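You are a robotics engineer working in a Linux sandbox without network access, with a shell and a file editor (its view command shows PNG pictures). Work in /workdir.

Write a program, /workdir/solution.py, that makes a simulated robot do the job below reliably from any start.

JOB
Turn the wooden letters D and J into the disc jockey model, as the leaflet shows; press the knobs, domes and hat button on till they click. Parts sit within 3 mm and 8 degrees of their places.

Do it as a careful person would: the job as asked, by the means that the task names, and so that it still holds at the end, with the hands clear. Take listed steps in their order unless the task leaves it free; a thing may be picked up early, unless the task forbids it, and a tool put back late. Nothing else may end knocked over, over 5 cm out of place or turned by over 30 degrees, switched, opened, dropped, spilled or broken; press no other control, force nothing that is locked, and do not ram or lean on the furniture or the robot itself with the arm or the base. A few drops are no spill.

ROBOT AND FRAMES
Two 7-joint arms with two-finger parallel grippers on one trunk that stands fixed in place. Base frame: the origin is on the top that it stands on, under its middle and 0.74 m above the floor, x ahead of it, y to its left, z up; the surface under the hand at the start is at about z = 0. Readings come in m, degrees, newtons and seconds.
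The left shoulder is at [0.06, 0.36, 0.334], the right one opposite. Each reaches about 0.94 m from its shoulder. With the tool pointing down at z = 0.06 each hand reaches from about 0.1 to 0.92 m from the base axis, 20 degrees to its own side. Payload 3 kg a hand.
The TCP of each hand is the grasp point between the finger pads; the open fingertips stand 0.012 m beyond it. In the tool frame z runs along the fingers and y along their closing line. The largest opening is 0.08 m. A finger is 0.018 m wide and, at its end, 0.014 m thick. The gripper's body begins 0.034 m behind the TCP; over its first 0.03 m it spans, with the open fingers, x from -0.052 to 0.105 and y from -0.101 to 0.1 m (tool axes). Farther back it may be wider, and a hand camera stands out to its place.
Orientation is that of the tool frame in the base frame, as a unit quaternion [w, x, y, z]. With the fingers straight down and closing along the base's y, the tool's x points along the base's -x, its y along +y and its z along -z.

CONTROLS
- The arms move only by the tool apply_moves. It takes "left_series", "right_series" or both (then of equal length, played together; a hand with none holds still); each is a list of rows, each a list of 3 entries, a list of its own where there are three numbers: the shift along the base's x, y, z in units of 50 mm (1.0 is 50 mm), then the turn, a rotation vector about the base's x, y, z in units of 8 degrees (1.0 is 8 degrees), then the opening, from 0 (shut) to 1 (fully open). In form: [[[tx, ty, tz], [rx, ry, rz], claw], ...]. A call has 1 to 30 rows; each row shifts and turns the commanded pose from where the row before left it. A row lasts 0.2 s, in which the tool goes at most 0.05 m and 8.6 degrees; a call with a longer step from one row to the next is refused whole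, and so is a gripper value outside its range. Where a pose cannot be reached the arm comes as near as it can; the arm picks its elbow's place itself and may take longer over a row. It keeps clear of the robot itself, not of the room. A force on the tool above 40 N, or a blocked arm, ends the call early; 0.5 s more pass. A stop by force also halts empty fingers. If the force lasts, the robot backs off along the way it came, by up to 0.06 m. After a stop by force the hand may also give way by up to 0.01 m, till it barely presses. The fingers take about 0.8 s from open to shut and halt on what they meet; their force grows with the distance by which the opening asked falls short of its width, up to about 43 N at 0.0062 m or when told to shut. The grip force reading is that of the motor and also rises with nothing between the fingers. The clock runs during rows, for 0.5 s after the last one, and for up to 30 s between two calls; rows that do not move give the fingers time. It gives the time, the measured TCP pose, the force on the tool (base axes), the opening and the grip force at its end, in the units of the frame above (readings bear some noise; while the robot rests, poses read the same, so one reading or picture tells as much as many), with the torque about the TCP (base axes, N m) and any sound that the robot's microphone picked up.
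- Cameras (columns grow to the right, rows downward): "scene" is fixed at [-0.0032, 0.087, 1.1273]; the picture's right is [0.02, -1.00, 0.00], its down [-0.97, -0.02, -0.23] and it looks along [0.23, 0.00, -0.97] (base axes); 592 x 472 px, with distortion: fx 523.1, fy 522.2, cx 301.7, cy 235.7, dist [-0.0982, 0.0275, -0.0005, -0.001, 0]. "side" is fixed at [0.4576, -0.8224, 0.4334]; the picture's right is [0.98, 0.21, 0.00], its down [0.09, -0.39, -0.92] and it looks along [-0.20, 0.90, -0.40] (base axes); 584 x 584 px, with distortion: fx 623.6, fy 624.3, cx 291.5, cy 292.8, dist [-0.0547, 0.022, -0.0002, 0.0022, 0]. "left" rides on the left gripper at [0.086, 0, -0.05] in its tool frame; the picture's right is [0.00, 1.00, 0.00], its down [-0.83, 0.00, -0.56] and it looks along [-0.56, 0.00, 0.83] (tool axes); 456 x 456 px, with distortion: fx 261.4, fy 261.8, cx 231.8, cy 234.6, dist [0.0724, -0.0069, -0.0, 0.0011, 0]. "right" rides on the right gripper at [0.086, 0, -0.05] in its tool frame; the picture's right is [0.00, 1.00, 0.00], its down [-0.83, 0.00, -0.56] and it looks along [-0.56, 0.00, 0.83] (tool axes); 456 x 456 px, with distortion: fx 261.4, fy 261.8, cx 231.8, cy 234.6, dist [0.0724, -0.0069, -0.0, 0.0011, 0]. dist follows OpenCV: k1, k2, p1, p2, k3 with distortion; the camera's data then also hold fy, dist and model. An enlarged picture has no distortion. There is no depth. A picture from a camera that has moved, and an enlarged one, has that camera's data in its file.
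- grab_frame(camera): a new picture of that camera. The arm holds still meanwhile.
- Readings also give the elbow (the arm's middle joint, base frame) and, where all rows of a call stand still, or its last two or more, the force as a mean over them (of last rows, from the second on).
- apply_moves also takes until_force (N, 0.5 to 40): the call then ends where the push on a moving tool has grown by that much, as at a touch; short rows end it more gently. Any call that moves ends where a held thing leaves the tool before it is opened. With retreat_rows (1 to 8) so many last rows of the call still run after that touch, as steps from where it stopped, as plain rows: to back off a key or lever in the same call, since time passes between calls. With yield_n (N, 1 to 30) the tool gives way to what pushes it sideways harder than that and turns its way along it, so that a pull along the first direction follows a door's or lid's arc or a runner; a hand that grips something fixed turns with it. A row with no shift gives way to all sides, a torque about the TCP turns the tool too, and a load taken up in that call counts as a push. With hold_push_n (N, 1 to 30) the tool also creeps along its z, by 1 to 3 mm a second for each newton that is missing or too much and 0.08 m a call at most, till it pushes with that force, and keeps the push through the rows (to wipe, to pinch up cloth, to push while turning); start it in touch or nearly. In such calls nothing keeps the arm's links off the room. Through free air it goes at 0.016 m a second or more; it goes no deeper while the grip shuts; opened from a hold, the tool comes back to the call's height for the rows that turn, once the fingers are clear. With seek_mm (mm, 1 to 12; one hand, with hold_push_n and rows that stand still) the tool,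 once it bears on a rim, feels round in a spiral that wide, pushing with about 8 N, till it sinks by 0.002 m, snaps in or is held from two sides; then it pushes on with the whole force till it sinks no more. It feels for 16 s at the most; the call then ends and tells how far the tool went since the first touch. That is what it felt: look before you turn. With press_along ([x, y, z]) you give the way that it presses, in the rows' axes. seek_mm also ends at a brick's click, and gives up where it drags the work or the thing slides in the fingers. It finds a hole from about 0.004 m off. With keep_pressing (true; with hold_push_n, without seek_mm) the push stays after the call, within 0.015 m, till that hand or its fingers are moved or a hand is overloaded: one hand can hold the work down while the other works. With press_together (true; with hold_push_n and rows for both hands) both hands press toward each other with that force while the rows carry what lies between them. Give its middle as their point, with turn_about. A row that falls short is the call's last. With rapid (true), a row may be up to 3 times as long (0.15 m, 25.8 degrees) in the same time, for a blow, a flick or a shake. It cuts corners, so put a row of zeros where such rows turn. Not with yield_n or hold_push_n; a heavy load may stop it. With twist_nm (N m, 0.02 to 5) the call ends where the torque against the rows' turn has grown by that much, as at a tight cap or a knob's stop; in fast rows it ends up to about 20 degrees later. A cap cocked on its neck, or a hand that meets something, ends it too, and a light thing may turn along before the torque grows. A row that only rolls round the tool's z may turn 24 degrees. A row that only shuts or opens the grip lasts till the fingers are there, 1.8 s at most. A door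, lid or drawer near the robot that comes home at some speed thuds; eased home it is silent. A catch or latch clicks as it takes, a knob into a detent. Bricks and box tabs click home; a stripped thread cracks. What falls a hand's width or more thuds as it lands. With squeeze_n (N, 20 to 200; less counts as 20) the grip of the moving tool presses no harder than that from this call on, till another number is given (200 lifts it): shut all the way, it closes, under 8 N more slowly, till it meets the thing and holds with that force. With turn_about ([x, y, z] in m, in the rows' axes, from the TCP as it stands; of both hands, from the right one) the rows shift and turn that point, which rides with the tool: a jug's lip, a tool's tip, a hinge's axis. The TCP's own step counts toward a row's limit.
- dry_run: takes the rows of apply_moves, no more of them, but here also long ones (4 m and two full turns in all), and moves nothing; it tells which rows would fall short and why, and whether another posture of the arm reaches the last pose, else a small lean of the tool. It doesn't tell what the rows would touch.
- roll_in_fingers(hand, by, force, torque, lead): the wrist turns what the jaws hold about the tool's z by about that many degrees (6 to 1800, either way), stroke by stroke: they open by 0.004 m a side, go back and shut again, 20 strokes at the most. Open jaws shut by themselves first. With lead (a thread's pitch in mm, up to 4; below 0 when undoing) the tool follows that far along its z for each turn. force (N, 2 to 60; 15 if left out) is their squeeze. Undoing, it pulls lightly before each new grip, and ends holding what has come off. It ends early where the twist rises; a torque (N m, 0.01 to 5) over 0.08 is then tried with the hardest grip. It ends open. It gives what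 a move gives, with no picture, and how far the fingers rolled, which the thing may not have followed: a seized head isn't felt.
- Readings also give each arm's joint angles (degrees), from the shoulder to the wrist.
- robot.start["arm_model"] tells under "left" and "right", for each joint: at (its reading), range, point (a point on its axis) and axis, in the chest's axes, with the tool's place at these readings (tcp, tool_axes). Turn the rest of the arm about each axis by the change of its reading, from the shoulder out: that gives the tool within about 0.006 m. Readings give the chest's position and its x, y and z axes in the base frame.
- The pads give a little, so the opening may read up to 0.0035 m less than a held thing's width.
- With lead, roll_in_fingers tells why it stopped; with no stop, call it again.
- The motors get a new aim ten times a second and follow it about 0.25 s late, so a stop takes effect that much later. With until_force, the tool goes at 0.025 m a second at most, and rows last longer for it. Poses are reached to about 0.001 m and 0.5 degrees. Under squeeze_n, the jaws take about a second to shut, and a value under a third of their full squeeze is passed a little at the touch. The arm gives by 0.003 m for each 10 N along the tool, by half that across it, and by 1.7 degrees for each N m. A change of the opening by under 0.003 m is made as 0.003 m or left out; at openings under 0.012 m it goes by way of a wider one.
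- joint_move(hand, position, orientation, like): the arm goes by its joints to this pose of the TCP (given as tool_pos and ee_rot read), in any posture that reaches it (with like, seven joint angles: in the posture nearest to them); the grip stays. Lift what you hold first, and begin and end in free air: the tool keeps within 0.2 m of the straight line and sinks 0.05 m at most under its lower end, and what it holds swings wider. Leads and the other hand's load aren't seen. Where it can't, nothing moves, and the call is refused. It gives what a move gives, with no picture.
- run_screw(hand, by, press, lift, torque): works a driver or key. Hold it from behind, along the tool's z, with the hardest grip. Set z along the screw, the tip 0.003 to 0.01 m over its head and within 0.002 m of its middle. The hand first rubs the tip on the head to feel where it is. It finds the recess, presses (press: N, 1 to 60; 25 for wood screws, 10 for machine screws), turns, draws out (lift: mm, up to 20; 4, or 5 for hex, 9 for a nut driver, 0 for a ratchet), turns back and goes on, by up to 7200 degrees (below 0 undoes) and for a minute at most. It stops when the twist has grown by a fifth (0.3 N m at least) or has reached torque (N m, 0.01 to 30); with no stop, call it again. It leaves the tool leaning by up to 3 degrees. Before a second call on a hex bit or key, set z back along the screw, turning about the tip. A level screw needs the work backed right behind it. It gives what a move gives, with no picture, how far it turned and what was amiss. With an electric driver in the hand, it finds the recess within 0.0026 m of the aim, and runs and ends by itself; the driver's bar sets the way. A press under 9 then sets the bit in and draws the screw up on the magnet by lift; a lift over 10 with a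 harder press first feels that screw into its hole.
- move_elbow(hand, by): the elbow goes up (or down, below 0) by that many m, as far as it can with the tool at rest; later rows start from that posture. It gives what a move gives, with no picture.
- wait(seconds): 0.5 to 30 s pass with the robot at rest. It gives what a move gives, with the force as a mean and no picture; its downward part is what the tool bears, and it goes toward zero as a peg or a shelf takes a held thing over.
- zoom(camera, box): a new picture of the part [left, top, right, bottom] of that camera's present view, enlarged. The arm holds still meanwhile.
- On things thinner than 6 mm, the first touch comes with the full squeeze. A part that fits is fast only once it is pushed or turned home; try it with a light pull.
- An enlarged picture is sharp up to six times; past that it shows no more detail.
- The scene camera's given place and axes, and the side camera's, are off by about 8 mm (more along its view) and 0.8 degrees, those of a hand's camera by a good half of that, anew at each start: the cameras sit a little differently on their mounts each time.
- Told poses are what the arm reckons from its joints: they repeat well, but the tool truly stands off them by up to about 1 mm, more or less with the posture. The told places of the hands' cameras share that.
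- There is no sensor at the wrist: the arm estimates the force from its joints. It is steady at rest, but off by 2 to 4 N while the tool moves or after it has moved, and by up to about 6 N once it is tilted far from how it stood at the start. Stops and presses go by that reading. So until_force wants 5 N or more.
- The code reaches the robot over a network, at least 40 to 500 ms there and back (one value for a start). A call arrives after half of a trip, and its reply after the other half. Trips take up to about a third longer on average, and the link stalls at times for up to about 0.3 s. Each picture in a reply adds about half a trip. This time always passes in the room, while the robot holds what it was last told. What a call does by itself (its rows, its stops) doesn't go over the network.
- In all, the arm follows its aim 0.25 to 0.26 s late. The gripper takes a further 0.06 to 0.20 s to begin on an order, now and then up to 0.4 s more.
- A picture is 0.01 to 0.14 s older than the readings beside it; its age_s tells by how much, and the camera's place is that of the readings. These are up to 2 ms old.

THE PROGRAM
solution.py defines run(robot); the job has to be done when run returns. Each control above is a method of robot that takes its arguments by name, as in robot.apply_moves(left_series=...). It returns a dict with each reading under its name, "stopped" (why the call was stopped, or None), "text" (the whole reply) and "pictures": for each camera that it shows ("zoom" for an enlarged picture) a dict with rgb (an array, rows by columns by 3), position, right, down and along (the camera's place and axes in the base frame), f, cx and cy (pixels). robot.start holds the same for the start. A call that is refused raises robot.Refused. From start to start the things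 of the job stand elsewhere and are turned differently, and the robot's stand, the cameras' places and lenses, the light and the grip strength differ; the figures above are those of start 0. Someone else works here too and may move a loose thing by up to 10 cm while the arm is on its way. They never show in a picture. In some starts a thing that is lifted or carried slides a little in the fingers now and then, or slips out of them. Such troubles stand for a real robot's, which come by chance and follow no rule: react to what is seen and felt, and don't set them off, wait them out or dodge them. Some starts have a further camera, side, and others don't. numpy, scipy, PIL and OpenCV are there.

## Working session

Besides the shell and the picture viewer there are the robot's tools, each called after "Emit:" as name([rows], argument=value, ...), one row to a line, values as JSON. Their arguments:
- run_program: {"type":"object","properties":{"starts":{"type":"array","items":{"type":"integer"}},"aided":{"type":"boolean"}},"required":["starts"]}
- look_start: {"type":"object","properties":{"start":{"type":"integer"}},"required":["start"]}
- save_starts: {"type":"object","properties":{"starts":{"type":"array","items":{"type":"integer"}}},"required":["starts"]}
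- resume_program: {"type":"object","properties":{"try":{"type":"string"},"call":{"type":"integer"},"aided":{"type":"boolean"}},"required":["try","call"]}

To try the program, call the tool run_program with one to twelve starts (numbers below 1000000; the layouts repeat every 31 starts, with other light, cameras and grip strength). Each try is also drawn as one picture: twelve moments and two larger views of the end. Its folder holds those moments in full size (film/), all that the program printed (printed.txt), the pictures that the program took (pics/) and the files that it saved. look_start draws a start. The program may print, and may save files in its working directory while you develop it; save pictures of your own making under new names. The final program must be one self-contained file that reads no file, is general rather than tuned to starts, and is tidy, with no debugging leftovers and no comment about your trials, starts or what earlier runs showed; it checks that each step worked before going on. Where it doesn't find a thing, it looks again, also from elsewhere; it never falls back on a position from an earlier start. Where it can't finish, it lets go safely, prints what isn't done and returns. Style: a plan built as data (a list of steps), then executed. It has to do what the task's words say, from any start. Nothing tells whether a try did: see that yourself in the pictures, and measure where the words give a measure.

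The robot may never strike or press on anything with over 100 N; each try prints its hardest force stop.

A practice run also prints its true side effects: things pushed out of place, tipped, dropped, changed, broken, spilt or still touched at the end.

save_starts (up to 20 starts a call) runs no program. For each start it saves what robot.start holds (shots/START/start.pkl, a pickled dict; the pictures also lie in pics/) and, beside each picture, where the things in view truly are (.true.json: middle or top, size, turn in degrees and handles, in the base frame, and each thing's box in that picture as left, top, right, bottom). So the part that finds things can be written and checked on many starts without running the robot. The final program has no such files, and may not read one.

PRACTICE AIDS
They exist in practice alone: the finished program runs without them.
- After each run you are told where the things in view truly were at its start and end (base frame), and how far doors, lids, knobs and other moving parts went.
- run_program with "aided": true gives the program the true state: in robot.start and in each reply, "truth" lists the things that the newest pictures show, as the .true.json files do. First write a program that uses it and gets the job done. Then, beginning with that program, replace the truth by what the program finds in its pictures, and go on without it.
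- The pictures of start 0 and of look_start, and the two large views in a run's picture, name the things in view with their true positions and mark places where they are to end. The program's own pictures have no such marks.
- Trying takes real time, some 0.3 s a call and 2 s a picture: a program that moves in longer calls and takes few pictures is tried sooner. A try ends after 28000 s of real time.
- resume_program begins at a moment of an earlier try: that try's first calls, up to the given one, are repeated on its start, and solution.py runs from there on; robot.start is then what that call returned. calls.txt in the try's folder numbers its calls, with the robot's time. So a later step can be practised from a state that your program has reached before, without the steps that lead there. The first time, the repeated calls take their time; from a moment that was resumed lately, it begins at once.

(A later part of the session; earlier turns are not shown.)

```bash
cd /workdir; cat src/60_hand.py src/65_reach.py
```

```text
# ----------------------------------------------------------------------------
# A hand with its arm and its camera
# ----------------------------------------------------------------------------

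ROW_TIME, ROW_SHIFT, ROW_TURN, MAX_ROWS = 0.2, 0.05, 8 * DEG, 30
TOOL_DOWN = np.diag([-1.0, 1.0, -1.0])
GUARD_FORCE = 10
PAD_GIVE = 0.0042


class Setback(Exception):
    """Something didn't go as planned; the step may be tried again."""


class Dropped(Setback):
    """A part has left the fingers."""


class Hand:
    def __init__(self, cell, side):
        start = cell.robot.start
        self.cell, self.side = cell, side
        self.chain = Chain(side, start)
        self.camera = Camera()
        self.optics = start['pictures'][side]
        self.asked_opening = start[f'{side}_gripper_width']
        self.load = None  # the part between the fingers, with its pose in the tool frame
        self.load_width = 0.0
        self.parked = False
        self.trail = []   # the poses by which the hand gets back into free air, the last one first
        self.shunned = []  # tool poses at which something went wrong
        self.offsets = []
        self.drift = np.eye(4)  # from the tool's pose as read to its pose as the last picture gives it

    def reading(self, name):
        return np.array(self.cell.reply[f'{self.side}_{name}'], float)

    @property
    def other(self):
        return next(hand for hand in self.cell.hands if hand is not self)

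    @property
    def q(self):
        return self.chain.from_reading(self.reading('joint angles'))

    @property
    def pose(self):
        return self.told_pose @ self.drift

    @property
    def told_pose(self):
        return frame(Rotation.from_quat(np.roll(self.reading('ee_rot'), -1)).as_matrix(), self.reading('tool_pos'))

    @property
    def opening(self):
        return float(self.reading('gripper_width'))

    def balls(self, q=None):
        return np.c_[self.chain.balls(self.chain.links(self.q if q is None else q)), BALL_RADIUS]

    def riding_balls(self):
        """Balls in the tool frame round the fingers and what they hold."""
        return np.vstack([finger_balls(self.opening)] + ([load_balls(self.load)] if self.load else []))

    def fingers(self, pose):
        return finger_bodies(FINGER, pose, self.opening)

    # -- seeing

    def snap(self, box):
        """An enlarged picture, placed in the same frame as the arm's own readings."""
        picture = dict(self.cell.call('zoom', camera=self.side, box=[float(b) for b in box])['pictures']['zoom'])
        if len(self.offsets) < 24:
            self.offsets.append(picture['position'] - carry(self.told_pose, CAMERA_MOUNT[:3, 3]))
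        picture['position'] = picture['position'] - np.mean(self.offsets, 0)
        view = View(picture, self.camera, balls=np.vstack([self.balls()[BALL_LINK < 5], self.other.balls()]))
        self.drift = inverse(self.told_pose) @ view.tool
        view.riders = self.fingers(view.tool) + self.other.fingers(self.other.pose) + [Body(HAND_BLOCKS, self.other.pose)]
        return view

    def zoom_on(self, points, margin):
        """A picture of points with a margin round them."""
        local = carry(inverse(self.pose @ CAMERA_MOUNT @ self.camera.correction), points)
        flat = local[:, :2] / np.maximum(local[:, 2:], 0.02)
        flat *= 1 + self.optics['dist'][0] * np.minimum(np.sum(flat ** 2, 1, keepdims=True), 2)
        size = min(self.optics['rgb'].shape[:2])
        pixels = np.clip(flat * self.optics['f'] + [self.optics['cx'], self.optics['cy']], 0, size)
        half = np.ptp(pixels, axis=0).max() / 2 + margin * self.optics['f'] / max(np.median(local[:, 2]), 0.05)
        half = np.clip(half, size / 12, size / 2)
        middle = np.clip((pixels.min(0) + pixels.max(0)) / 2, half, size - half)
        return self.snap([*(middle - half), *(middle + half)])

    def tiles(self, count):
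        step = min(self.optics['rgb'].shape[:2]) / count
        return [self.snap(np.array([i, j, i + 1, j + 1]) * step) for i in range(count) for j in range(count)]

    def calibrate(self):
        """Finds how the camera sits on the hand from the fingers, at two openings."""
        sightings = []
        for opening in (0.02, MAX_OPENING):
            self.grip(opening)
            for index, finger in enumerate(self.fingers(self.pose)):
                view = self.zoom_on(carry(finger.pose, [[0, 0.007, 0]]), 0.023)
                sightings.append((view, self.fingers(view.tool)))
                view.riders = []
        fits = []
        for depth in (0, -9 * MM, 9 * MM):
            self.camera.correction = frame(pos=depth * Z)
            for reaches in ((9, 6, 4, 2.5), (3, 1.5, 0.8, 0.4, 0.4)):
                fit = fit_edges(sightings, prior=spread(0.05, 0.01), reaches=reaches, wobble=0.05, blur=0.25, learn=True)
                self.camera.correction = fit.lesson[0]
            fits.append(fit)
        fit = max(fits, key=lambda fit: fit.share)
        self.camera.correction, self.camera.covariance = fit.lesson[0], fit.lesson[1] * 2
        whites = []
        for view, fingers in sightings:
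            pixels = np.argwhere(np.ones(view.size // 8)) * 8
            for finger in fingers:
                _, normals, colours = trace_body(finger, view.eye, view.rays(pixels))
                facing = (colours == WHITE) & (normals @ finger.pose[:3, :3].T @ view.tool[:3, 0] > 0.7)
                whites.append(view.raw[tuple(pixels[facing].T[::-1])] + 1.0)
        whites = np.vstack(whites)
        self.camera.gain = np.float32(np.median(whites.mean(1, keepdims=True) / whites, 0).clip(0.85, 1.18))
        return fit.share

    # -- moving

    def rows(self, shift, rotation, count):
        claw = float(np.clip(self.asked_opening / MAX_OPENING, 0, 1))
        return [[(shift / count / ROW_SHIFT).tolist(), (rotation / count / ROW_TURN).tolist(), claw]] * count

    def command(self, name, **arguments):
        """Moves the arm, and notices if its load has gone."""
        self.parked = False
        reply = self.cell.call(name, **arguments)
        if self.load and self.opening < self.load_width - PAD_GIVE:
            self.load = None
            raise Dropped(f'a part has slipped out of the {self.side} hand')
        return reply

    def play(self, rows, **options):
        return self.command('apply_moves', **{f'{self.side}_series': rows}, **options)

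    def grip(self, opening):
        self.asked_opening = min(opening, MAX_OPENING)
        return self.play(self.rows(np.zeros(3), np.zeros(3), 1))

    def glide(self, goal, speed=0.15, **options):
        """Moves the tool straight to a pose; gives the reason if the move was stopped."""
        shift, rotation = steps_between(self.pose, goal)
        count = max(1, int(np.ceil(max(norm(shift) / (speed * ROW_TIME), norm(rotation) / (0.8 * ROW_TURN)))))
        rows = self.rows(shift, rotation, count)
        for first in range(0, count, MAX_ROWS):
            stopped = self.play(rows[first:first + MAX_ROWS], **options)['stopped']
            if stopped:
                return stopped

    def creep(self, goal):
        """Moves slowly along a lane, where nothing should be in the way."""
        self.trail.append(self.pose)
        if self.glide(goal, 0.025, until_force=GUARD_FORCE) or gap(self.pose, goal)[0] > 3 * MM:
            raise Setback(f'the {self.side} hand met something')

    def back_out(self):
        """Follows the trail into free air, gently at first."""
        stops = 0
        while self.trail and stops < 4:
            goal = self.trail[-1]
            distance = gap(self.pose, goal)[0]
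            if distance > 15 * MM and (stops or len(self.trail) > 1):
                self.glide(between(self.pose, goal, 6 * MM / distance), 0.015)
            if self.glide(goal, 0.06 / (1 + stops)):
                stops += 1
            else:
                self.trail.pop()

    def can_follow(self, space, way):
        rows = [self.rows(*steps_between(a, b), 1)[0] for a, b in zip([self.pose] + way, way)]
        trial = self.cell.call('dry_run', **{f'{self.side}_series': rows})
        cost = follow_ways(self.chain, space, self.q[None], [way], 0.003)[1][0]
        if cost > 0.3 or 'every row is in reach' not in trial['text']: say('   dry', trial['text'], cost, self.q.round(2))  #D
        return np.isfinite(cost) and 'every row is in reach' in trial['text']

    def enter(self, lane):
        """Goes to the entry of a lane, in a posture from which the arm can follow it."""
        self.other.park()
        space, tried = self.cell.space(self), []
        for q in lane.postures:
            if len(tried) < 5 and all(travel_of(q, other) > 0.12 for other in tried):
                tried.append(q)
                inward = [*lane.ways[0][::-1], lane.pose, *lane.ways[1]]
                if self.travel(space, q) and self.can_follow(space, inward):
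                    return
        raise Setback(f'the {self.side} arm finds no way to the part')

    def postures(self, space, poses, costs, extra, samples=24):
        """Postures clear of everything that reach any of the poses, with the pose's index, the best first."""
        q, valid = self.chain.solve(poses, samples)
        which, q = np.nonzero(valid)[0], q[valid]
        order = np.argsort(np.asarray(costs)[which] + self.chain.awkwardness(q) + 0.3 * travel_of(q, self.q))[:3000]
        for batch in np.array_split(order, len(order) // 100 + 1):
            if len(batch):
                room, own = space.arm_gaps(self.chain, q[batch], extra)
                yield from ((q[i], which[i]) for i in batch[(room > 0.015) & (own > 0.018)])

    def travel(self, space, goal):
        """Goes to a posture through free air; tells whether it got there."""
        route = find_route(self.chain, space, self.q, goal, self.riding_balls(), self.cell.rng)
        for q in route or ():
            pose = self.chain.tool(q)
            try:
                reply = self.command('joint_move', hand=self.side, position=pose[:3, 3].tolist(),
                                     orientation=np.roll(Rotation.from_matrix(pose[:3, :3]).as_quat(), 1).tolist(),
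                                     like=self.chain.to_reading(q))
            except self.cell.robot.Refused:
                return False
            if reply['stopped']:
                raise Setback(f'the {self.side} arm was stopped on its way: {reply["stopped"]}')
            if travel_of(self.q, q) > 0.45:
                return False
        return route is not None

    def go_to_any(self, poses, costs):
        """Goes to the best of several tool poses; gives its index, or None."""
        space, tried = self.cell.space(self), []
        for q, index in self.postures(space, poses, costs, self.riding_balls()):
            if all(travel_of(q, other) > 0.15 for other in tried):
                if self.travel(space, q):
                    return index
                tried.append(q)
                if len(tried) == 6:
                    break

    def rest_postures(self):
        """Folded high over the shoulder, the most outward first."""
        outward = 1 if self.side == 'left' else -1
        return np.array([[outward * yaw * DEG, -0.75, 0, -2.25, 0, 1.6, roll * DEG]
                         for yaw in range(75, -16, -15) for roll in (0, 90, -90)])

    def rest_posture(self):
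        cell = self.cell
        space = Space(cell.mounts + cell.furniture, cell.cloth, cell.corner - cell.doubt, np.array([[9.0, 0, 0, 0]]))
        q = self.rest_postures()
        return q[np.argmax(np.minimum(space.arm_gaps(self.chain, q, self.riding_balls())[0], 0.035))]

    def park(self):
        if not self.parked:
            goal = self.rest_posture()
            if not any(self.travel(self.cell.space(self), goal) for _ in range(2)):
                poses = shifted(self.chain.tool(goal), self.cell.rng.normal(0, 0.03, (20, 3)))
                if self.go_to_any(poses, np.zeros(len(poses))) is None:
                    raise Setback(f'the {self.side} arm finds no way to its rest')
            self.parked = True


def camera_poses(point, directions, distances, leans):
    """Tool poses from which the camera sees a point from the given directions, so many degrees off the tool's z."""
    poses, origins = [], []
    for index, direction in enumerate(directions):
        for lean in leans:
            upright_rot = rot_onto(turn(1, -lean * DEG) @ Z, -direction)
            rots = rot_of(np.outer(np.arange(12) * 30 * DEG, direction)) @ upright_rot
            for distance in distances:
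                poses.append(frame(rots, point + distance * direction - rots @ CAMERA_MOUNT[:3, 3]))
                origins += [(index, distance)] * 12
    poses, origins = np.concatenate(poses), np.array(origins)
    return poses, origins[:, 0].astype(int), origins[:, 1]

# ----------------------------------------------------------------------------
# Choosing grasps, and the lanes along which a hand comes and goes
# ----------------------------------------------------------------------------

SLACK = 0.008     # the fingers open so much wider than the part
STANDOFF = 0.04   # the empty hand comes and goes so far along its fingers
LEAST_GAP = 0.0008
HAND_UNDERSIDE = np.array([[(x, y, z) for y in np.linspace(-reach, reach, 21)] for x, z, reach in (
    (0.108, -0.047, 0.01), (0.016, -0.0335, 0.1), (-0.016, -0.0335, 0.1), (0.029, -0.055, 0.1), (-0.029, -0.055, 0.1),
    (-0.05, -0.044, 0.015))])
PAD_OFFSETS = np.array([*itertools.product((0, -4, 4), [0], (2, 5, 7, 8.7)), (-6.2, 0, 9), (6.2, 0, 9)])


@dataclass(eq=False)
class Grasps:
    """Tool poses in a part's frame, with the width that each holds, its cost, and which of them are turned alike."""
    poses: np.ndarray
    widths: np.ndarray
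    costs: np.ndarray
    groups: np.ndarray

    @staticmethod
    def single(pose, width):
        return Grasps(pose[None], np.array([width]), np.zeros(1), np.zeros(1, int))


@lru_cache
def grasps_of(kind):
    """Grasps all round each pinch of a kind. Deep, central and near the socket is cheap."""
    found = []
    ways = itertools.product(enumerate(kind.pinches), np.arange(24) * 15 * DEG, (0, np.pi))
    for group, ((rank, (axis, width, places)), angle, flip) in enumerate(ways):
        across = unit(np.cross(axis, Z if abs(axis[2]) < 0.99 else X))
        rot = np.c_[across, axis, np.cross(across, axis)] @ turn(1, angle) @ turn(2, flip)
        for place, offset in itertools.product(np.array(places), PAD_OFFSETS):
            pose = frame(rot, (place - rot @ offset) * MM)
            cost = 0.04 * rank + 0.012 * offset[0] ** 2 + 0.004 * offset[2] ** 2 + 0.012 * norm(place[:2])
            found.append((pose, width * MM, cost, group))
    return Grasps(*map(np.array, zip(*found)))


@lru_cache(maxsize=None)
def fits_part(kind, index):
    """Whether the pads meet nothing but the pinch in one of a kind's grasps."""
    grasps = grasps_of(kind)
    shut, opened = (hand_distances(kind.shape.cloud, grasps.poses[index], grasps.widths[index] + slack) for slack in (0, SLACK))
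    return shut[0] > -0.9 * MM and opened[0] > 1.5 * MM and opened[1] > 2 * MM


def backed(pose, distance=STANDOFF):
    return pose @ frame(pos=-distance * Z)


def stations(start, end, step):
    """Poses along a straight way, at most a step apart, without its start."""
    count = int(gap(start, end)[0] / step) + 1
    return frame(start[:3, :3], np.linspace(start[:3, 3], end[:3, 3], count + 1)[1:])


def tightness(gaps, least):
    """The cost of gaps at the fingers and at the hand's body; infinite if they are too narrow."""
    if gaps[0] < least or gaps[1] < least + 2 * MM:
        return np.inf
    return 150 * max(0, 3 * MM - gaps[0]) + 80 * max(0, 9 * MM - gaps[1])


def follow_ways(chain, space, q, ways, least=0.01):
    """Where postures end up along each of several ways from one pose, and the cost of close calls and wild swings."""
    ends, room, swing = [], np.full(len(q), np.inf), np.zeros(len(q))
    for way in ways:
        here = q
        for pose in way:
            before, distance = here, gap(chain.tool(here), pose)[0]
            here, fine = chain.follow(here, pose)
            outer, own = space.arm_gaps(chain, here)
            room = np.minimum.reduce([room, outer, own - 0.008, np.where(fine, 0.25 * chain.margin(here), 0)])
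            swing = np.maximum(swing, travel_of(before, here) / np.maximum(distance, 0.02))
        ends.append(here)
    return ends, np.where(room > least, 30 * np.maximum(0.025 - room, 0) + 0.2 * np.maximum(swing - 5, 0), np.inf)


def lane_postures(chain, space, pose, ways):
    """The postures at the far end of the first way from which the arm gets along all, with their costs, the best first."""
    q, valid = chain.solve(pose[None], 24)
    q = q[valid]
    q = q[np.minimum(*space.arm_gaps(chain, q)) > 0.006] if len(q) else q
    if not len(q):
        return q, np.zeros(0)
    ends, costs = follow_ways(chain, space, q, [[pose, *way] for way in ways])
    costs += chain.awkwardness(q)
    order = np.argsort(costs)[:np.isfinite(costs).sum()]
    return ends[0][order], costs[order]


def least_awkwardness(chain, poses):
    solutions = (chain.solve(chunk, 12) for chunk in np.array_split(poses, len(poses) // 400 + 1))
    return np.concatenate([np.where(valid, chain.awkwardness(q), np.inf).min(1) for q, valid in solutions])


@dataclass
class Lane:
    """How a hand gets to a part and away."""
    part: Body
    grasp: np.ndarray      # the tool's pose in the part's frame
    width: float
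    ways: list             # tool poses from the part out to the entry, and out to the exit
    postures: np.ndarray = None  # in which the arm may enter, the best first

    @property
    def pose(self):
        return self.part.pose @ self.grasp


class Site:
    """The ways in which one hand can get at a part in any of several poses at one place, to take it or to leave it.

    A table holds the costs by grasp and pose; its entries rise as they are checked, first for the hand, then for the arm.
    """

    def __init__(self, hand, part, part_poses, grasps, placing, least_gap=LEAST_GAP):
        cell = hand.cell
        self.hand, self.grasps, self.placing, self.least_gap, self.lanes = hand, grasps, placing, least_gap, {}
        self.parts = [Body(part.kind, pose) for pose in part_poses]
        self.space = cell.space(hand, hand.other.rest_posture(), more=self.parts[:1], without=[part])
        self.around = cell.near(self.parts[0].centre, 0.19, without=[part])
        cloth = cell.cloth[cKDTree(self.parts[0].cloud).query(cell.cloth, distance_upper_bound=0.04)[0] > 0.03]
        self.close = Space(self.around, cloth, self.space.corner, None)
        self.poses = part_poses @ grasps.poses[:, None]
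        lean = np.arccos(np.clip(-self.poses[..., 2, 2], -1, 1))
        hopeful = self.in_the_open(lean < 100 * DEG)
        families = grasps.groups[:, None] * len(part_poses) + np.arange(len(part_poses))
        _, first, family = np.unique(families[hopeful], return_index=True, return_inverse=True)
        self.awkwardness = np.full(lean.shape, np.inf)
        if len(first):
            awkwardness = least_awkwardness(hand.chain, self.poses[hopeful][first])
            self.awkwardness[hopeful] = awkwardness[family]
        whims = cell.rng.normal(0, cell.whim, families.max() + 1)[families]
        self.costs = self.awkwardness + 0.4 * (lean / (45 * DEG)) ** 2 + whims
        for pose in hand.shunned:
            distance, angle = gap(self.poses, pose)
            self.costs += 2 * np.exp(-(distance / 0.03) ** 2 - (angle / (20 * DEG)) ** 2)
        self.checks_left, self.bonuses, self.bonus = np.full(lean.shape, 2), np.zeros(lean.shape), 0.1

    def in_the_open(self, hopeful):
        """A quick sieve: those of the entries in which the hand is above its floor and its body above all else."""
        cell, origin = self.hand.cell, self.parts[0].centre - 0.3
        tops = np.zeros((150, 150))
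        np.maximum.at(tops, tuple(np.clip((self.close.points - origin)[:, :2] / 0.004, 0, 149).astype(int).T), self.close.points[:, 2])
        openings = np.broadcast_to(self.grasps.widths[:, None] + SLACK, hopeful.shape)
        for corner, side in itertools.product(box_corners(FINGER_BOXES[:1])[1::2], (1, -1)):
            poses = self.poses[hopeful]
            tips = carry(poses, corner * [1, side, 1]) + poses[:, :3, 1] * side * openings[hopeful, None] / 2
            hopeful[hopeful] = tips[:, 2] - cell.floor_under(tips) > self.least_gap
        for points in HAND_UNDERSIDE:
            points = carry(self.poses[hopeful], points)
            cells = np.moveaxis(((points - origin)[..., :2] / 0.004).astype(int), -1, 0)
            hopeful[hopeful] = np.all(points[..., 2] > tops[tuple(cells)] + self.least_gap + 2 * MM, -1)
        return hopeful

    def best(self, grasp):
        return grasp, self.costs[grasp].argmin()

    def refine(self, grasp):
        """Checks the best entry once more; a growing bonus keeps the search from trying all its near equals."""
        entry = self.best(grasp)
        rise = self.check_arm(entry) if entry in self.lanes else self.check_hand(entry)
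        self.bonus += 0.003 * np.isfinite(rise)
        self.costs[entry] += rise - self.bonus
        self.bonuses[entry] += self.bonus
        self.checks_left[entry] -= 1

    def check_hand(self, entry):
        part, grasp, width = self.parts[entry[1]], self.grasps.poses[entry[0]], self.grasps.widths[entry[0]]
        pose, load = self.poses[entry], Body(part.kind, inverse(grasp))

        def passage(start, end, opening):
            for station in stations(start, end, 0.018):
                gaps = self.close.hand_gaps(station, opening)
                if opening > width:
                    gaps = np.minimum(gaps, np.add(hand_distances(part.cloud, station, opening), 0.5 * MM))
                yield tightness(gaps, self.least_gap)

        def costs():
            yield from passage(pose, pose, width + SLACK)
            yield from passage(pose, standoff, width + SLACK)
            tops.append(self.close.clear_above(shifted(pose, STANDOFF * UP), np.vstack([finger_balls(width), load_balls(load)])))
            yield from passage(pose, tops[0], width)
            tops.append(self.space.clear_above(standoff, finger_balls(width + SLACK)))
            yield from passage(standoff, tops[1], width + SLACK)

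        standoff, tops, worst = backed(pose), [], 0
        for cost in costs():
            worst = max(worst, cost)
            if np.isinf(worst):
                return worst
        ways = [list(stations(pose, tops[0], 0.06)), [standoff, *stations(standoff, tops[1], 0.06)]]
        self.lanes[entry] = Lane(part, grasp, width, ways if self.placing else ways[::-1])
        return worst + self.blindness(part, pose, width)

    def blindness(self, part, pose, width):
        """A cost for what the camera would miss, from just above: of the part, or of what lies round its seat."""
        hover = shifted(pose, 0.02 * UP)
        eye, screens = carry(hover, CAMERA_MOUNT[:3, 3]), finger_bodies(FINGER, hover, width)
        points = part.cloud[::len(part.shape.cloud) // 12]
        if self.placing:
            seat = part.pose[:3, 3]
            points = np.vstack([seat + 0.005 * UP + turn(2, np.arange(6) * 60 * DEG) @ (r * X) for r in (0.007, 0.018)])
            screens.append(part.moved(frame(pos=0.02 * UP)))
        return 0.8 * np.mean(nearest_depth(self.around + screens, eye, points - eye) < 0.93)

    def check_arm(self, entry):
        lane = self.lanes[entry]
        lane.postures, costs = lane_postures(self.hand.chain, self.space, lane.pose, lane.ways)
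        if not len(costs):
            self.costs[self.grasps.groups == self.grasps.groups[entry[0]], entry[1]] += 0.7
        return costs[0] - self.awkwardness[entry] if len(costs) else np.inf


def best_lanes(sites, limit=np.inf, effort=4000):
    """The cheapest grasp that passes all checks at all sites: its cost and its lane at each."""
    kind, grasps = sites[0].parts[0].kind, sites[0].grasps
    totals = grasps.costs + sum(site.costs.min(1) for site in sites)
    for _ in range(effort):
        grasp = totals.argmin()
        site = max(sites, key=lambda site: site.checks_left[site.best(grasp)])
        if totals[grasp] >= limit:
            break
        if grasps is grasps_of(kind) and not fits_part(kind, grasp):
            totals[grasp] = np.inf
        elif site.checks_left[site.best(grasp)]:
            before, still = site.costs.min(1), np.isfinite(totals)
            site.refine(grasp)
            totals[still] += site.costs.min(1)[still] - before[still]
        else:
            return (totals[grasp] + sum(site.bonuses[site.best(grasp)] for site in sites),
                    [site.lanes[site.best(grasp)] for site in sites])
    return np.inf, None
```

```bash
cd /workdir; cat src/70_cell.py src/75_plan.py src/78_moves.py
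```

```text
# ----------------------------------------------------------------------------
# The robot in its room
# ----------------------------------------------------------------------------

LOOK_DIRECTIONS = np.array([turn(2, azimuth * DEG) @ turn(1, slant * DEG) @ UP for slant, azimuths in (
    (5, [0]), (28, range(0, 360, 45)), (48, range(15, 360, 30))) for azimuth in azimuths])
CLOTH_HEIGHT = 0.045


def flattened(part):
    """The part laid exactly on the face on which it lies as near as can be seen; else as it is."""
    ups = part.kind.rests[:, 2, :3] @ part.pose[:3, :3].T
    up = ups[ups[:, 2].argmax()]
    if angle_between(up, UP) * part.shape.radius > 1.2 * MM:
        return part
    return part.moved(nudged(np.eye(4), np.r_[0, 0, 0, vector_of(rot_onto(up, UP))], part.centre))


class Cell:
    """The robot and what it knows of its surroundings."""

    def __init__(self, robot):
        self.robot, self.reply = robot, robot.start
        self.rng = np.random.default_rng(1)
        self.whim = 0.0      # how much chance has a say in a choice, so that a new attempt differs from the last
        self.hands = [Hand(self, side) for side in ('left', 'right')]
        self.corner, self.doubt = None, 0.03
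        self.mounts = [Body(TRUNK, np.eye(4))] + [Body(FOOT, frame(pos=hand.chain.shoulder * [1, 1, 0]))
                                                  for hand in self.hands]
        self.furniture = []  # the leaflet and the boards
        self.model = []      # the stage and the parts that stand on it
        self.loose = []      # the other parts, as far as they are found
        self.cloth = np.zeros((0, 3))

    def call(self, name, **arguments):
        reply = getattr(self.robot, name)(**arguments)
        self.reply = {**self.reply, **reply}
        return reply

    @property
    def bodies(self):
        return self.mounts + self.furniture + self.model + self.loose

    def near(self, point, distance=0.2, without=()):
        return [body for body in self.bodies
                if body not in without and norm(body.centre - point) < body.shape.radius + distance]

    def space(self, hand, other_q=None, more=(), without=()):
        other = hand.other
        pose = other.pose if other_q is None else other.chain.tool(other_q)
        riding = other.riding_balls()
        balls = np.vstack([other.balls(other_q), np.c_[carry(pose, riding[:, :3]), riding[:, 3]]])
        balls[:, 3] += 0.02
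        bodies = [body for body in self.bodies if body not in without] + list(more)
        return Space(bodies, self.cloth, self.corner - self.doubt, balls)

    def floor_under(self, points):
        """The height of the table, a board or the stage under each point."""
        floor = np.zeros(points.shape[:-1])
        for body in self.furniture + self.model[:1]:
            corners = body.shape.corners[:8]
            over = box_distance(carry(inverse(body.pose), points)[..., :2], corners.min(0)[:2], corners.max(0)[:2]) < 0
            floor = np.maximum(floor, over * corners[:, 2].max())
        return floor

    def settled(self, part):
        """The pose of a part as it would lie: flat on a face and on its floor, if it is all but so."""
        pose = part.pose
        if part.kind.turns == ROUND:
            pose = pose @ frame(turn(2, np.arctan2(pose[2, 0], -pose[2, 1])))
        part = flattened(Body(part.kind, pose))
        sinks = np.min(part.cloud[:, 2] - self.floor_under(part.cloud))
        return shifted(part.pose, -sinks * UP) if abs(sinks) < 2.5 * MM else part.pose

    def free_spots(self, part, count=3):
        """Places with a level floor and room round them, where a part can be put down; the best first."""
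        spots = np.array(list(itertools.product(np.arange(0.16, self.corner[0] - 0.12, 0.02), np.arange(-0.5, 0.51, 0.02), [0])))
        ring = turn(2, np.arange(12) * 30 * DEG) @ X
        floors = self.floor_under(spots[:, None] + np.vstack([ring * part.shape.radius * share for share in (0.5, 1.2)]))
        spots = (spots + floors[:, :1] * UP)[np.ptp(floors, axis=1) == 0]
        points = np.vstack([self.cloth] + [body.cloud for body in self.bodies if body is not part])
        room = cKDTree(points[points[:, 2] > 0.008, :2]).query(spots[:, :2])[0]
        merit = np.minimum(room, 0.12) - 0.3 * np.abs(spots[:, 0] - 0.38) - 0.08 * np.abs(spots[:, 1])
        merit = np.where(room > part.shape.radius + 0.02, merit + self.rng.normal(0, 0.1 * self.whim, len(merit)), -np.inf)
        for _ in range(count):
            if np.isfinite(merit.max()):
                yield spots[merit.argmax()]
                merit[norm(spots - spots[merit.argmax()]) < 0.1] = -np.inf

    def hands_for(self, point):
        """The hands, the better placed first."""
        return sorted(self.hands, key=lambda hand: norm(hand.chain.shoulder - point) + 0.1 * hand.parked)

    # -- taking pictures

    def first_look(self):
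        views = [View(self.call('zoom', camera=name, box=[0, 0, *picture['rgb'].shape[1::-1]])['pictures']['zoom'],
                      Camera()) for name, picture in self.robot.start['pictures'].items()]
        self.corner = find_corner(views)
        self.furniture = [Body(LEAFLET, frame(pos=self.corner + LEAFLET_FROM_CORNER))]

    def overview(self, hand, eye, target):
        """Pictures of the table from about a given place."""
        offsets = np.array([(0, 0, 0), (-0.06, 0, 0.03), (0, -0.07 * np.sign(eye[1]), 0), (0, 0, 0.08)])
        options = [camera_poses(target, [unit(eye + offset - target)], [norm(eye + offset - target)], (22, 32))[0]
                   for offset in offsets]
        hand.other.park()
        if hand.go_to_any(np.concatenate(options), np.repeat([0, 0.6, 0.6, 0.8], len(options[0]))) is None:
            return []
        return hand.tiles(2)

    def survey(self, jitter=0.0):
        views = []
        middle = self.corner[1] - TABLE[1] / 2
        for hand, side in zip(self.hands, (1, -1)):
            for x, y in ((0.2, 0.16), (0.46, 0.16), (0.5, 0.47), (0.26, 0.5)):
                eye = np.array([x, middle + side * y, 0.42]) + self.rng.uniform(-jitter, jitter, 3)
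                views += self.overview(hand, eye, np.array([0.18 + 0.45 * x, eye[1] - 0.02 * side, 0]))
        return views

    def go_look(self, points, earlier, hands=None, without=(), distances=(0.19, 0.25)):
        """Brings a camera to where it sees points from another side than the earlier views; gives its hand, or None."""
        centre = (points.min(0) + points.max(0)) / 2
        others = self.near(centre, without=without)
        samples = points[spread_out(points, 12)] + 0.004 * UP
        costs = [4 * np.mean(nearest_depth(others, eye, samples - eye) < 0.97) for eye in centre + 0.22 * LOOK_DIRECTIONS]
        for view in earlier:
            closeness = np.minimum(1, (0.25 / norm(view.eye - centre)) ** 2)
            costs += 3 * closeness * np.exp(-(angle_between(LOOK_DIRECTIONS, view.eye - centre) / (45 * DEG)) ** 2)
        poses, which, distance = camera_poses(centre, LOOK_DIRECTIONS, distances, (12, 28))
        high = carry(poses, np.vstack([box_corners(HAND_BOXES), 0.012 * Z + np.outer([1, -1], 0.055 * Y)]))
        high = high[..., 2].min(1) > TRAVEL_HEIGHT
        for hand in hands or self.hands_for(centre):
            hand.other.park()
            if hand.go_to_any(poses[high], (np.array(costs)[which] + 4 * distance)[high]) is not None:
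                return hand

    def look(self, points, earlier, count, **options):
        """Up to count close pictures of points."""
        views = []
        for _ in range(count):
            hand = self.go_look(points, earlier + views, **options)
            if hand:
                views.append(hand.zoom_on(points, 0.022))
        return views

    # -- finding things

    def sights(self, views, points):
        """The views that show some of the points, read for paints."""
        views = [view for view in views if view.holds(view.project(points)[0]).mean() > 0.25]
        sights = [Sight(view, self.near(points.mean(0), 0.3), self.corner) for view in views]
        return [sight for sight in sights if np.mean(sight.labels_at(points) != UNSEEN) > 0.25]

    def learn_from(self, body, views):
        """Improves the mount of each camera that has seen a body from three sides."""
        for hand in self.hands:
            own = [(view, [body]) for view in views if view.camera is hand.camera]
            if len(own) > 2:
                fit = fit_edges(own, self.near(body.centre, without=[body]), spread(3, 5), (2.5, 1.5, 0.8, 0.8),
                                wobble=1.0, blur=0.3, learn=True)
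                if fit.share > 0.7:
                    hand.camera.correction, hand.camera.covariance = fit.lesson

    def examine(self, blob, wanted, views, keen):
        """The part of a wanted kind that a blob is, if any; takes further views where it is in doubt."""
        findings = []
        for looks in (0, 2, 2):
            if looks:
                views += self.look(blob.points, [sight.view for sight in sights], looks)
            sights = self.sights(views, blob.points)
            blobs = find_blobs(sights, np.maximum(blob.points.min(0) - 0.008, [-9, -9, 0]), blob.points.max(0) + 0.008,
                               0.0025)
            blob = next((new for new in blobs if new.colour == blob.colour), None)
            kinds = [kind for kind in dict.fromkeys(wanted) if blob and blob.may_be(kind)]
            if not kinds:
                return None
            findings = search(kinds, blob, sights, self.near(blob.centre), self.rng)
            share = findings[0].fit.share if findings else 0
            if findings and beyond_doubt(findings) or (looks and share > 0.75):
                break
            if not (keen or share > 0.55):
                return None
        if share > 0.55 and findings[0].colour > 0.5:
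            self.learn_from(findings[0].body, [sight.view for sight in sights])
            return findings[0].body

    def identify(self, wanted, views, low, high):
        """Adds parts of the wanted kinds that lie in a region to the loose ones; gives the kinds still missing."""
        wanted, views = list(wanted), list(views)
        blobs = find_blobs([Sight(view, self.bodies, self.corner) for view in views], low, high, 0.004)
        cloths = [blob.points for blob in blobs if blob.volume > 0.0008 and blob.colour < WHITE]
        if cloths and not len(self.cloth):
            self.cloth = cloths[0][cloths[0][:, 2] < CLOTH_HEIGHT]
        blobs = [blob for blob in blobs if blob.points[:, 2].min() < 0.05]
        blobs.sort(key=lambda blob: (blob.points[:, 2].min() > 0.02, blob.colour))
        for keen in (False, True):
            for blob in blobs:
                while any(blob.may_be(kind) for kind in wanted):
                    body = self.examine(blob, wanted, views, keen)
                    if body is None:
                        break
                    self.loose.append(body)
                    wanted.remove(body.kind)
        return wanted

    @property
    def table_middle(self):
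        return self.corner - np.r_[TABLE / 2, 0]

    def find_stage(self, views):
        """Finds the stage, and by its pegs and what stands on them its front; tells whether that is certain."""
        slab_pose = find_slab(views, STAGE, self.table_middle, 0.45, range(0, 180, 2)).pose
        views = [view for view in views if view.holds(view.project(carry(slab_pose, STAGE.shape.cloud))[0]).mean() > 0.2]
        if not views:
            return False
        model, options = self.model or [Body(STAGE, np.eye(4))], []
        for half_turn, offset in itertools.product((0, np.pi), 11 * MM * np.array([0 * X, X, -X, Y, -Y])):
            stage = Body(STAGE, slab_pose @ frame(turn(2, half_turn), offset))
            stage = stage.moved(fit_edges([(view, [stage]) for view in views], (), spread((8, 8, 0.3), (0.05, 0.05, 2)),
                                          (9, 6, 3, 1.5), 400, 0.5, 0.3).motion)
            parts = [part.moved(stage.pose @ inverse(model[0].pose)) for part in model[1:]]
            fit = fit_edges([(view, [Body(STAGE_PEGS, stage.pose)] + parts) for view in views], (),
                            spread((1, 1, 0.3), (0.05, 0.05, 0.3)), (2, 1), 200, 0.5, 0.3)
            options.append((fit.share, [stage] + parts))
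        share, self.model = max(options, key=lambda option: option[0])
        return share > 0.5

    def find_furniture(self, views):
        def refined(body, shift, angle, reaches):
            prior = spread((shift, shift, 0.1), (0.01, 0.01, angle))
            return body.moved(fit_edges([(view, [body]) for view in views], (), prior, reaches, 400, 0.5, 0.5).motion)

        self.corner, self.doubt = find_corner(views, self.corner, (0.04, 0.04)), 0.012
        leaflet = refined(Body(LEAFLET, frame(pos=self.corner + LEAFLET_FROM_CORNER)), 15, 3, (20, 12, 6, 3, 2))
        certain = self.find_stage(views)
        left, right = (find_slab(views, BOARD, self.table_middle + side * 0.3 * Y, 0.25, range(-20, 21), self.model)
                       for side in (1, -1))
        self.furniture = [leaflet, refined(left, 4, 1, (4, 3, 2)), Body(PEG_BOARD, refined(right, 4, 1, (4, 3, 2)).pose)]
        return certain

    def take_stock(self, wanted, views):
        high = self.corner + 0.08 * UP
        return self.identify(wanted, views, np.r_[0, high[1] - TABLE[1], 0], high)


# ----------------------------------------------------------------------------
# The plan, in the leaflet's order
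# ----------------------------------------------------------------------------

@dataclass(eq=False)
class Step:
    name: str
    kind: Kind
    seat: tuple          # where its socket's mouth comes to lie, in mm in the stage's frame
    depth: float         # how far the peg reaches into it, in mm
    after: tuple = ()    # the steps that it stands on
    clicks: bool = False

    def body(self, stage):
        return Body(self.kind, stage.pose @ frame(pos=np.array(self.seat) * MM), self)


PLAN = [
    Step('left desk leg', LEG, (-43, -42, 18), 11),
    Step('right desk leg', LEG, (43, -42, 18), 11),
    Step('desk top', DESK, (0, -42, 58), 21, ('left desk leg', 'right desk leg')),
    Step('left record', RECORD, (-43, -42, 68), 11, ('desk top',)),
    Step('right record', RECORD, (43, -42, 68), 11, ('desk top',)),
    Step('mixer', MIXER, (0, -42, 68), 7, ('desk top',)),
    Step('rear knob', KNOB, (0, -29, 82), 7, ('mixer',), clicks=True),
    Step('front knob', KNOB, (0, -55, 82), 7, ('mixer',), clicks=True),
    Step('trousers', TROUSERS, (0, 24, 18), 10.2),
    Step('shirt', SHIRT, (0, 24, 64), 10, ('trousers',)),
    Step('reaching arm', REACHING_ARM, (-27, 24, 88), 10, ('shirt',)),
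    Step('raised arm', RAISED_ARM, (27, 24, 88), 10, ('shirt',)),
    Step('J head', HEAD, (0, 24, 103), 9, ('shirt',)),
    Step('D hat', HAT, (0, 24, 157), 7, ('J head',)),
    Step('headphones', HEADPHONES, (0, 24, 191.6), 15.4, ('D hat',)),
    Step('hat button', BUTTON, (0, 24, 200.3), 7, ('headphones',), clicks=True),
    Step('left speaker', SPEAKER, (-96, 30, 18), 10.2),
    Step('right speaker', SPEAKER, (96, 30, 18), 10.2),
    Step('left dome', DOME, (-96, 30, 80), 8, ('left speaker',), clicks=True),
    Step('right dome', DOME, (96, 30, 80), 8, ('right speaker',), clicks=True),
]


# ----------------------------------------------------------------------------
# Planning the moves of a part
# ----------------------------------------------------------------------------

EASY = 1.3  # a move that costs less is taken without looking for a better one


@dataclass
class Move:
    cost: float
    hand: Hand = None
    part: Body = None
    lanes: list = None  # where it is taken and where it is left
    goals: np.ndarray = None


def plan_move(cell, part, goals, least_gap=LEAST_GAP, lying=None):
    """The best way to take a part, as it lies or as it will lie, to any of several poses in one grasp."""
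    starts = (cell.settled(part) if lying is None else lying) @ part.kind.symmetries
    grasps, best = grasps_of(part.kind), Move(np.inf)
    for hand in cell.hands_for(starts[0, :3, 3]):
        if best.cost > EASY:
            sites = [Site(hand, part, starts, grasps, False, least_gap), Site(hand, part, goals, grasps, True)]
            cost, lanes = best_lanes(sites, best.cost)
            best = min(best, Move(cost, hand, part, lanes, goals), key=lambda move: move.cost)
    return best


def resting_poses(spot, rest):
    return frame(turn(2, np.arange(12) * 30 * DEG), spot) @ shifted(rest, 0.3 * MM * UP)


def plan_detour(cell, part, goals, least_gap):
    """A move that puts a part down where a new grasp can take it to its goal; failing that, one that stands it up further."""
    fallback = Move(np.inf)
    for spot, rest in itertools.product(cell.free_spots(part), part.kind.rests):
        if rest[2, 2] > -0.5:
            move = plan_move(cell, part, resting_poses(spot, rest), least_gap)
            if move.lanes and plan_move(cell, part, goals, lying=move.lanes[1].part.pose).lanes:
                return move
            if move.lanes and rest[2, 2] > part.pose[2, 2] + 0.5:
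                fallback = min(fallback, move, key=lambda move: move.cost)
    return fallback
```

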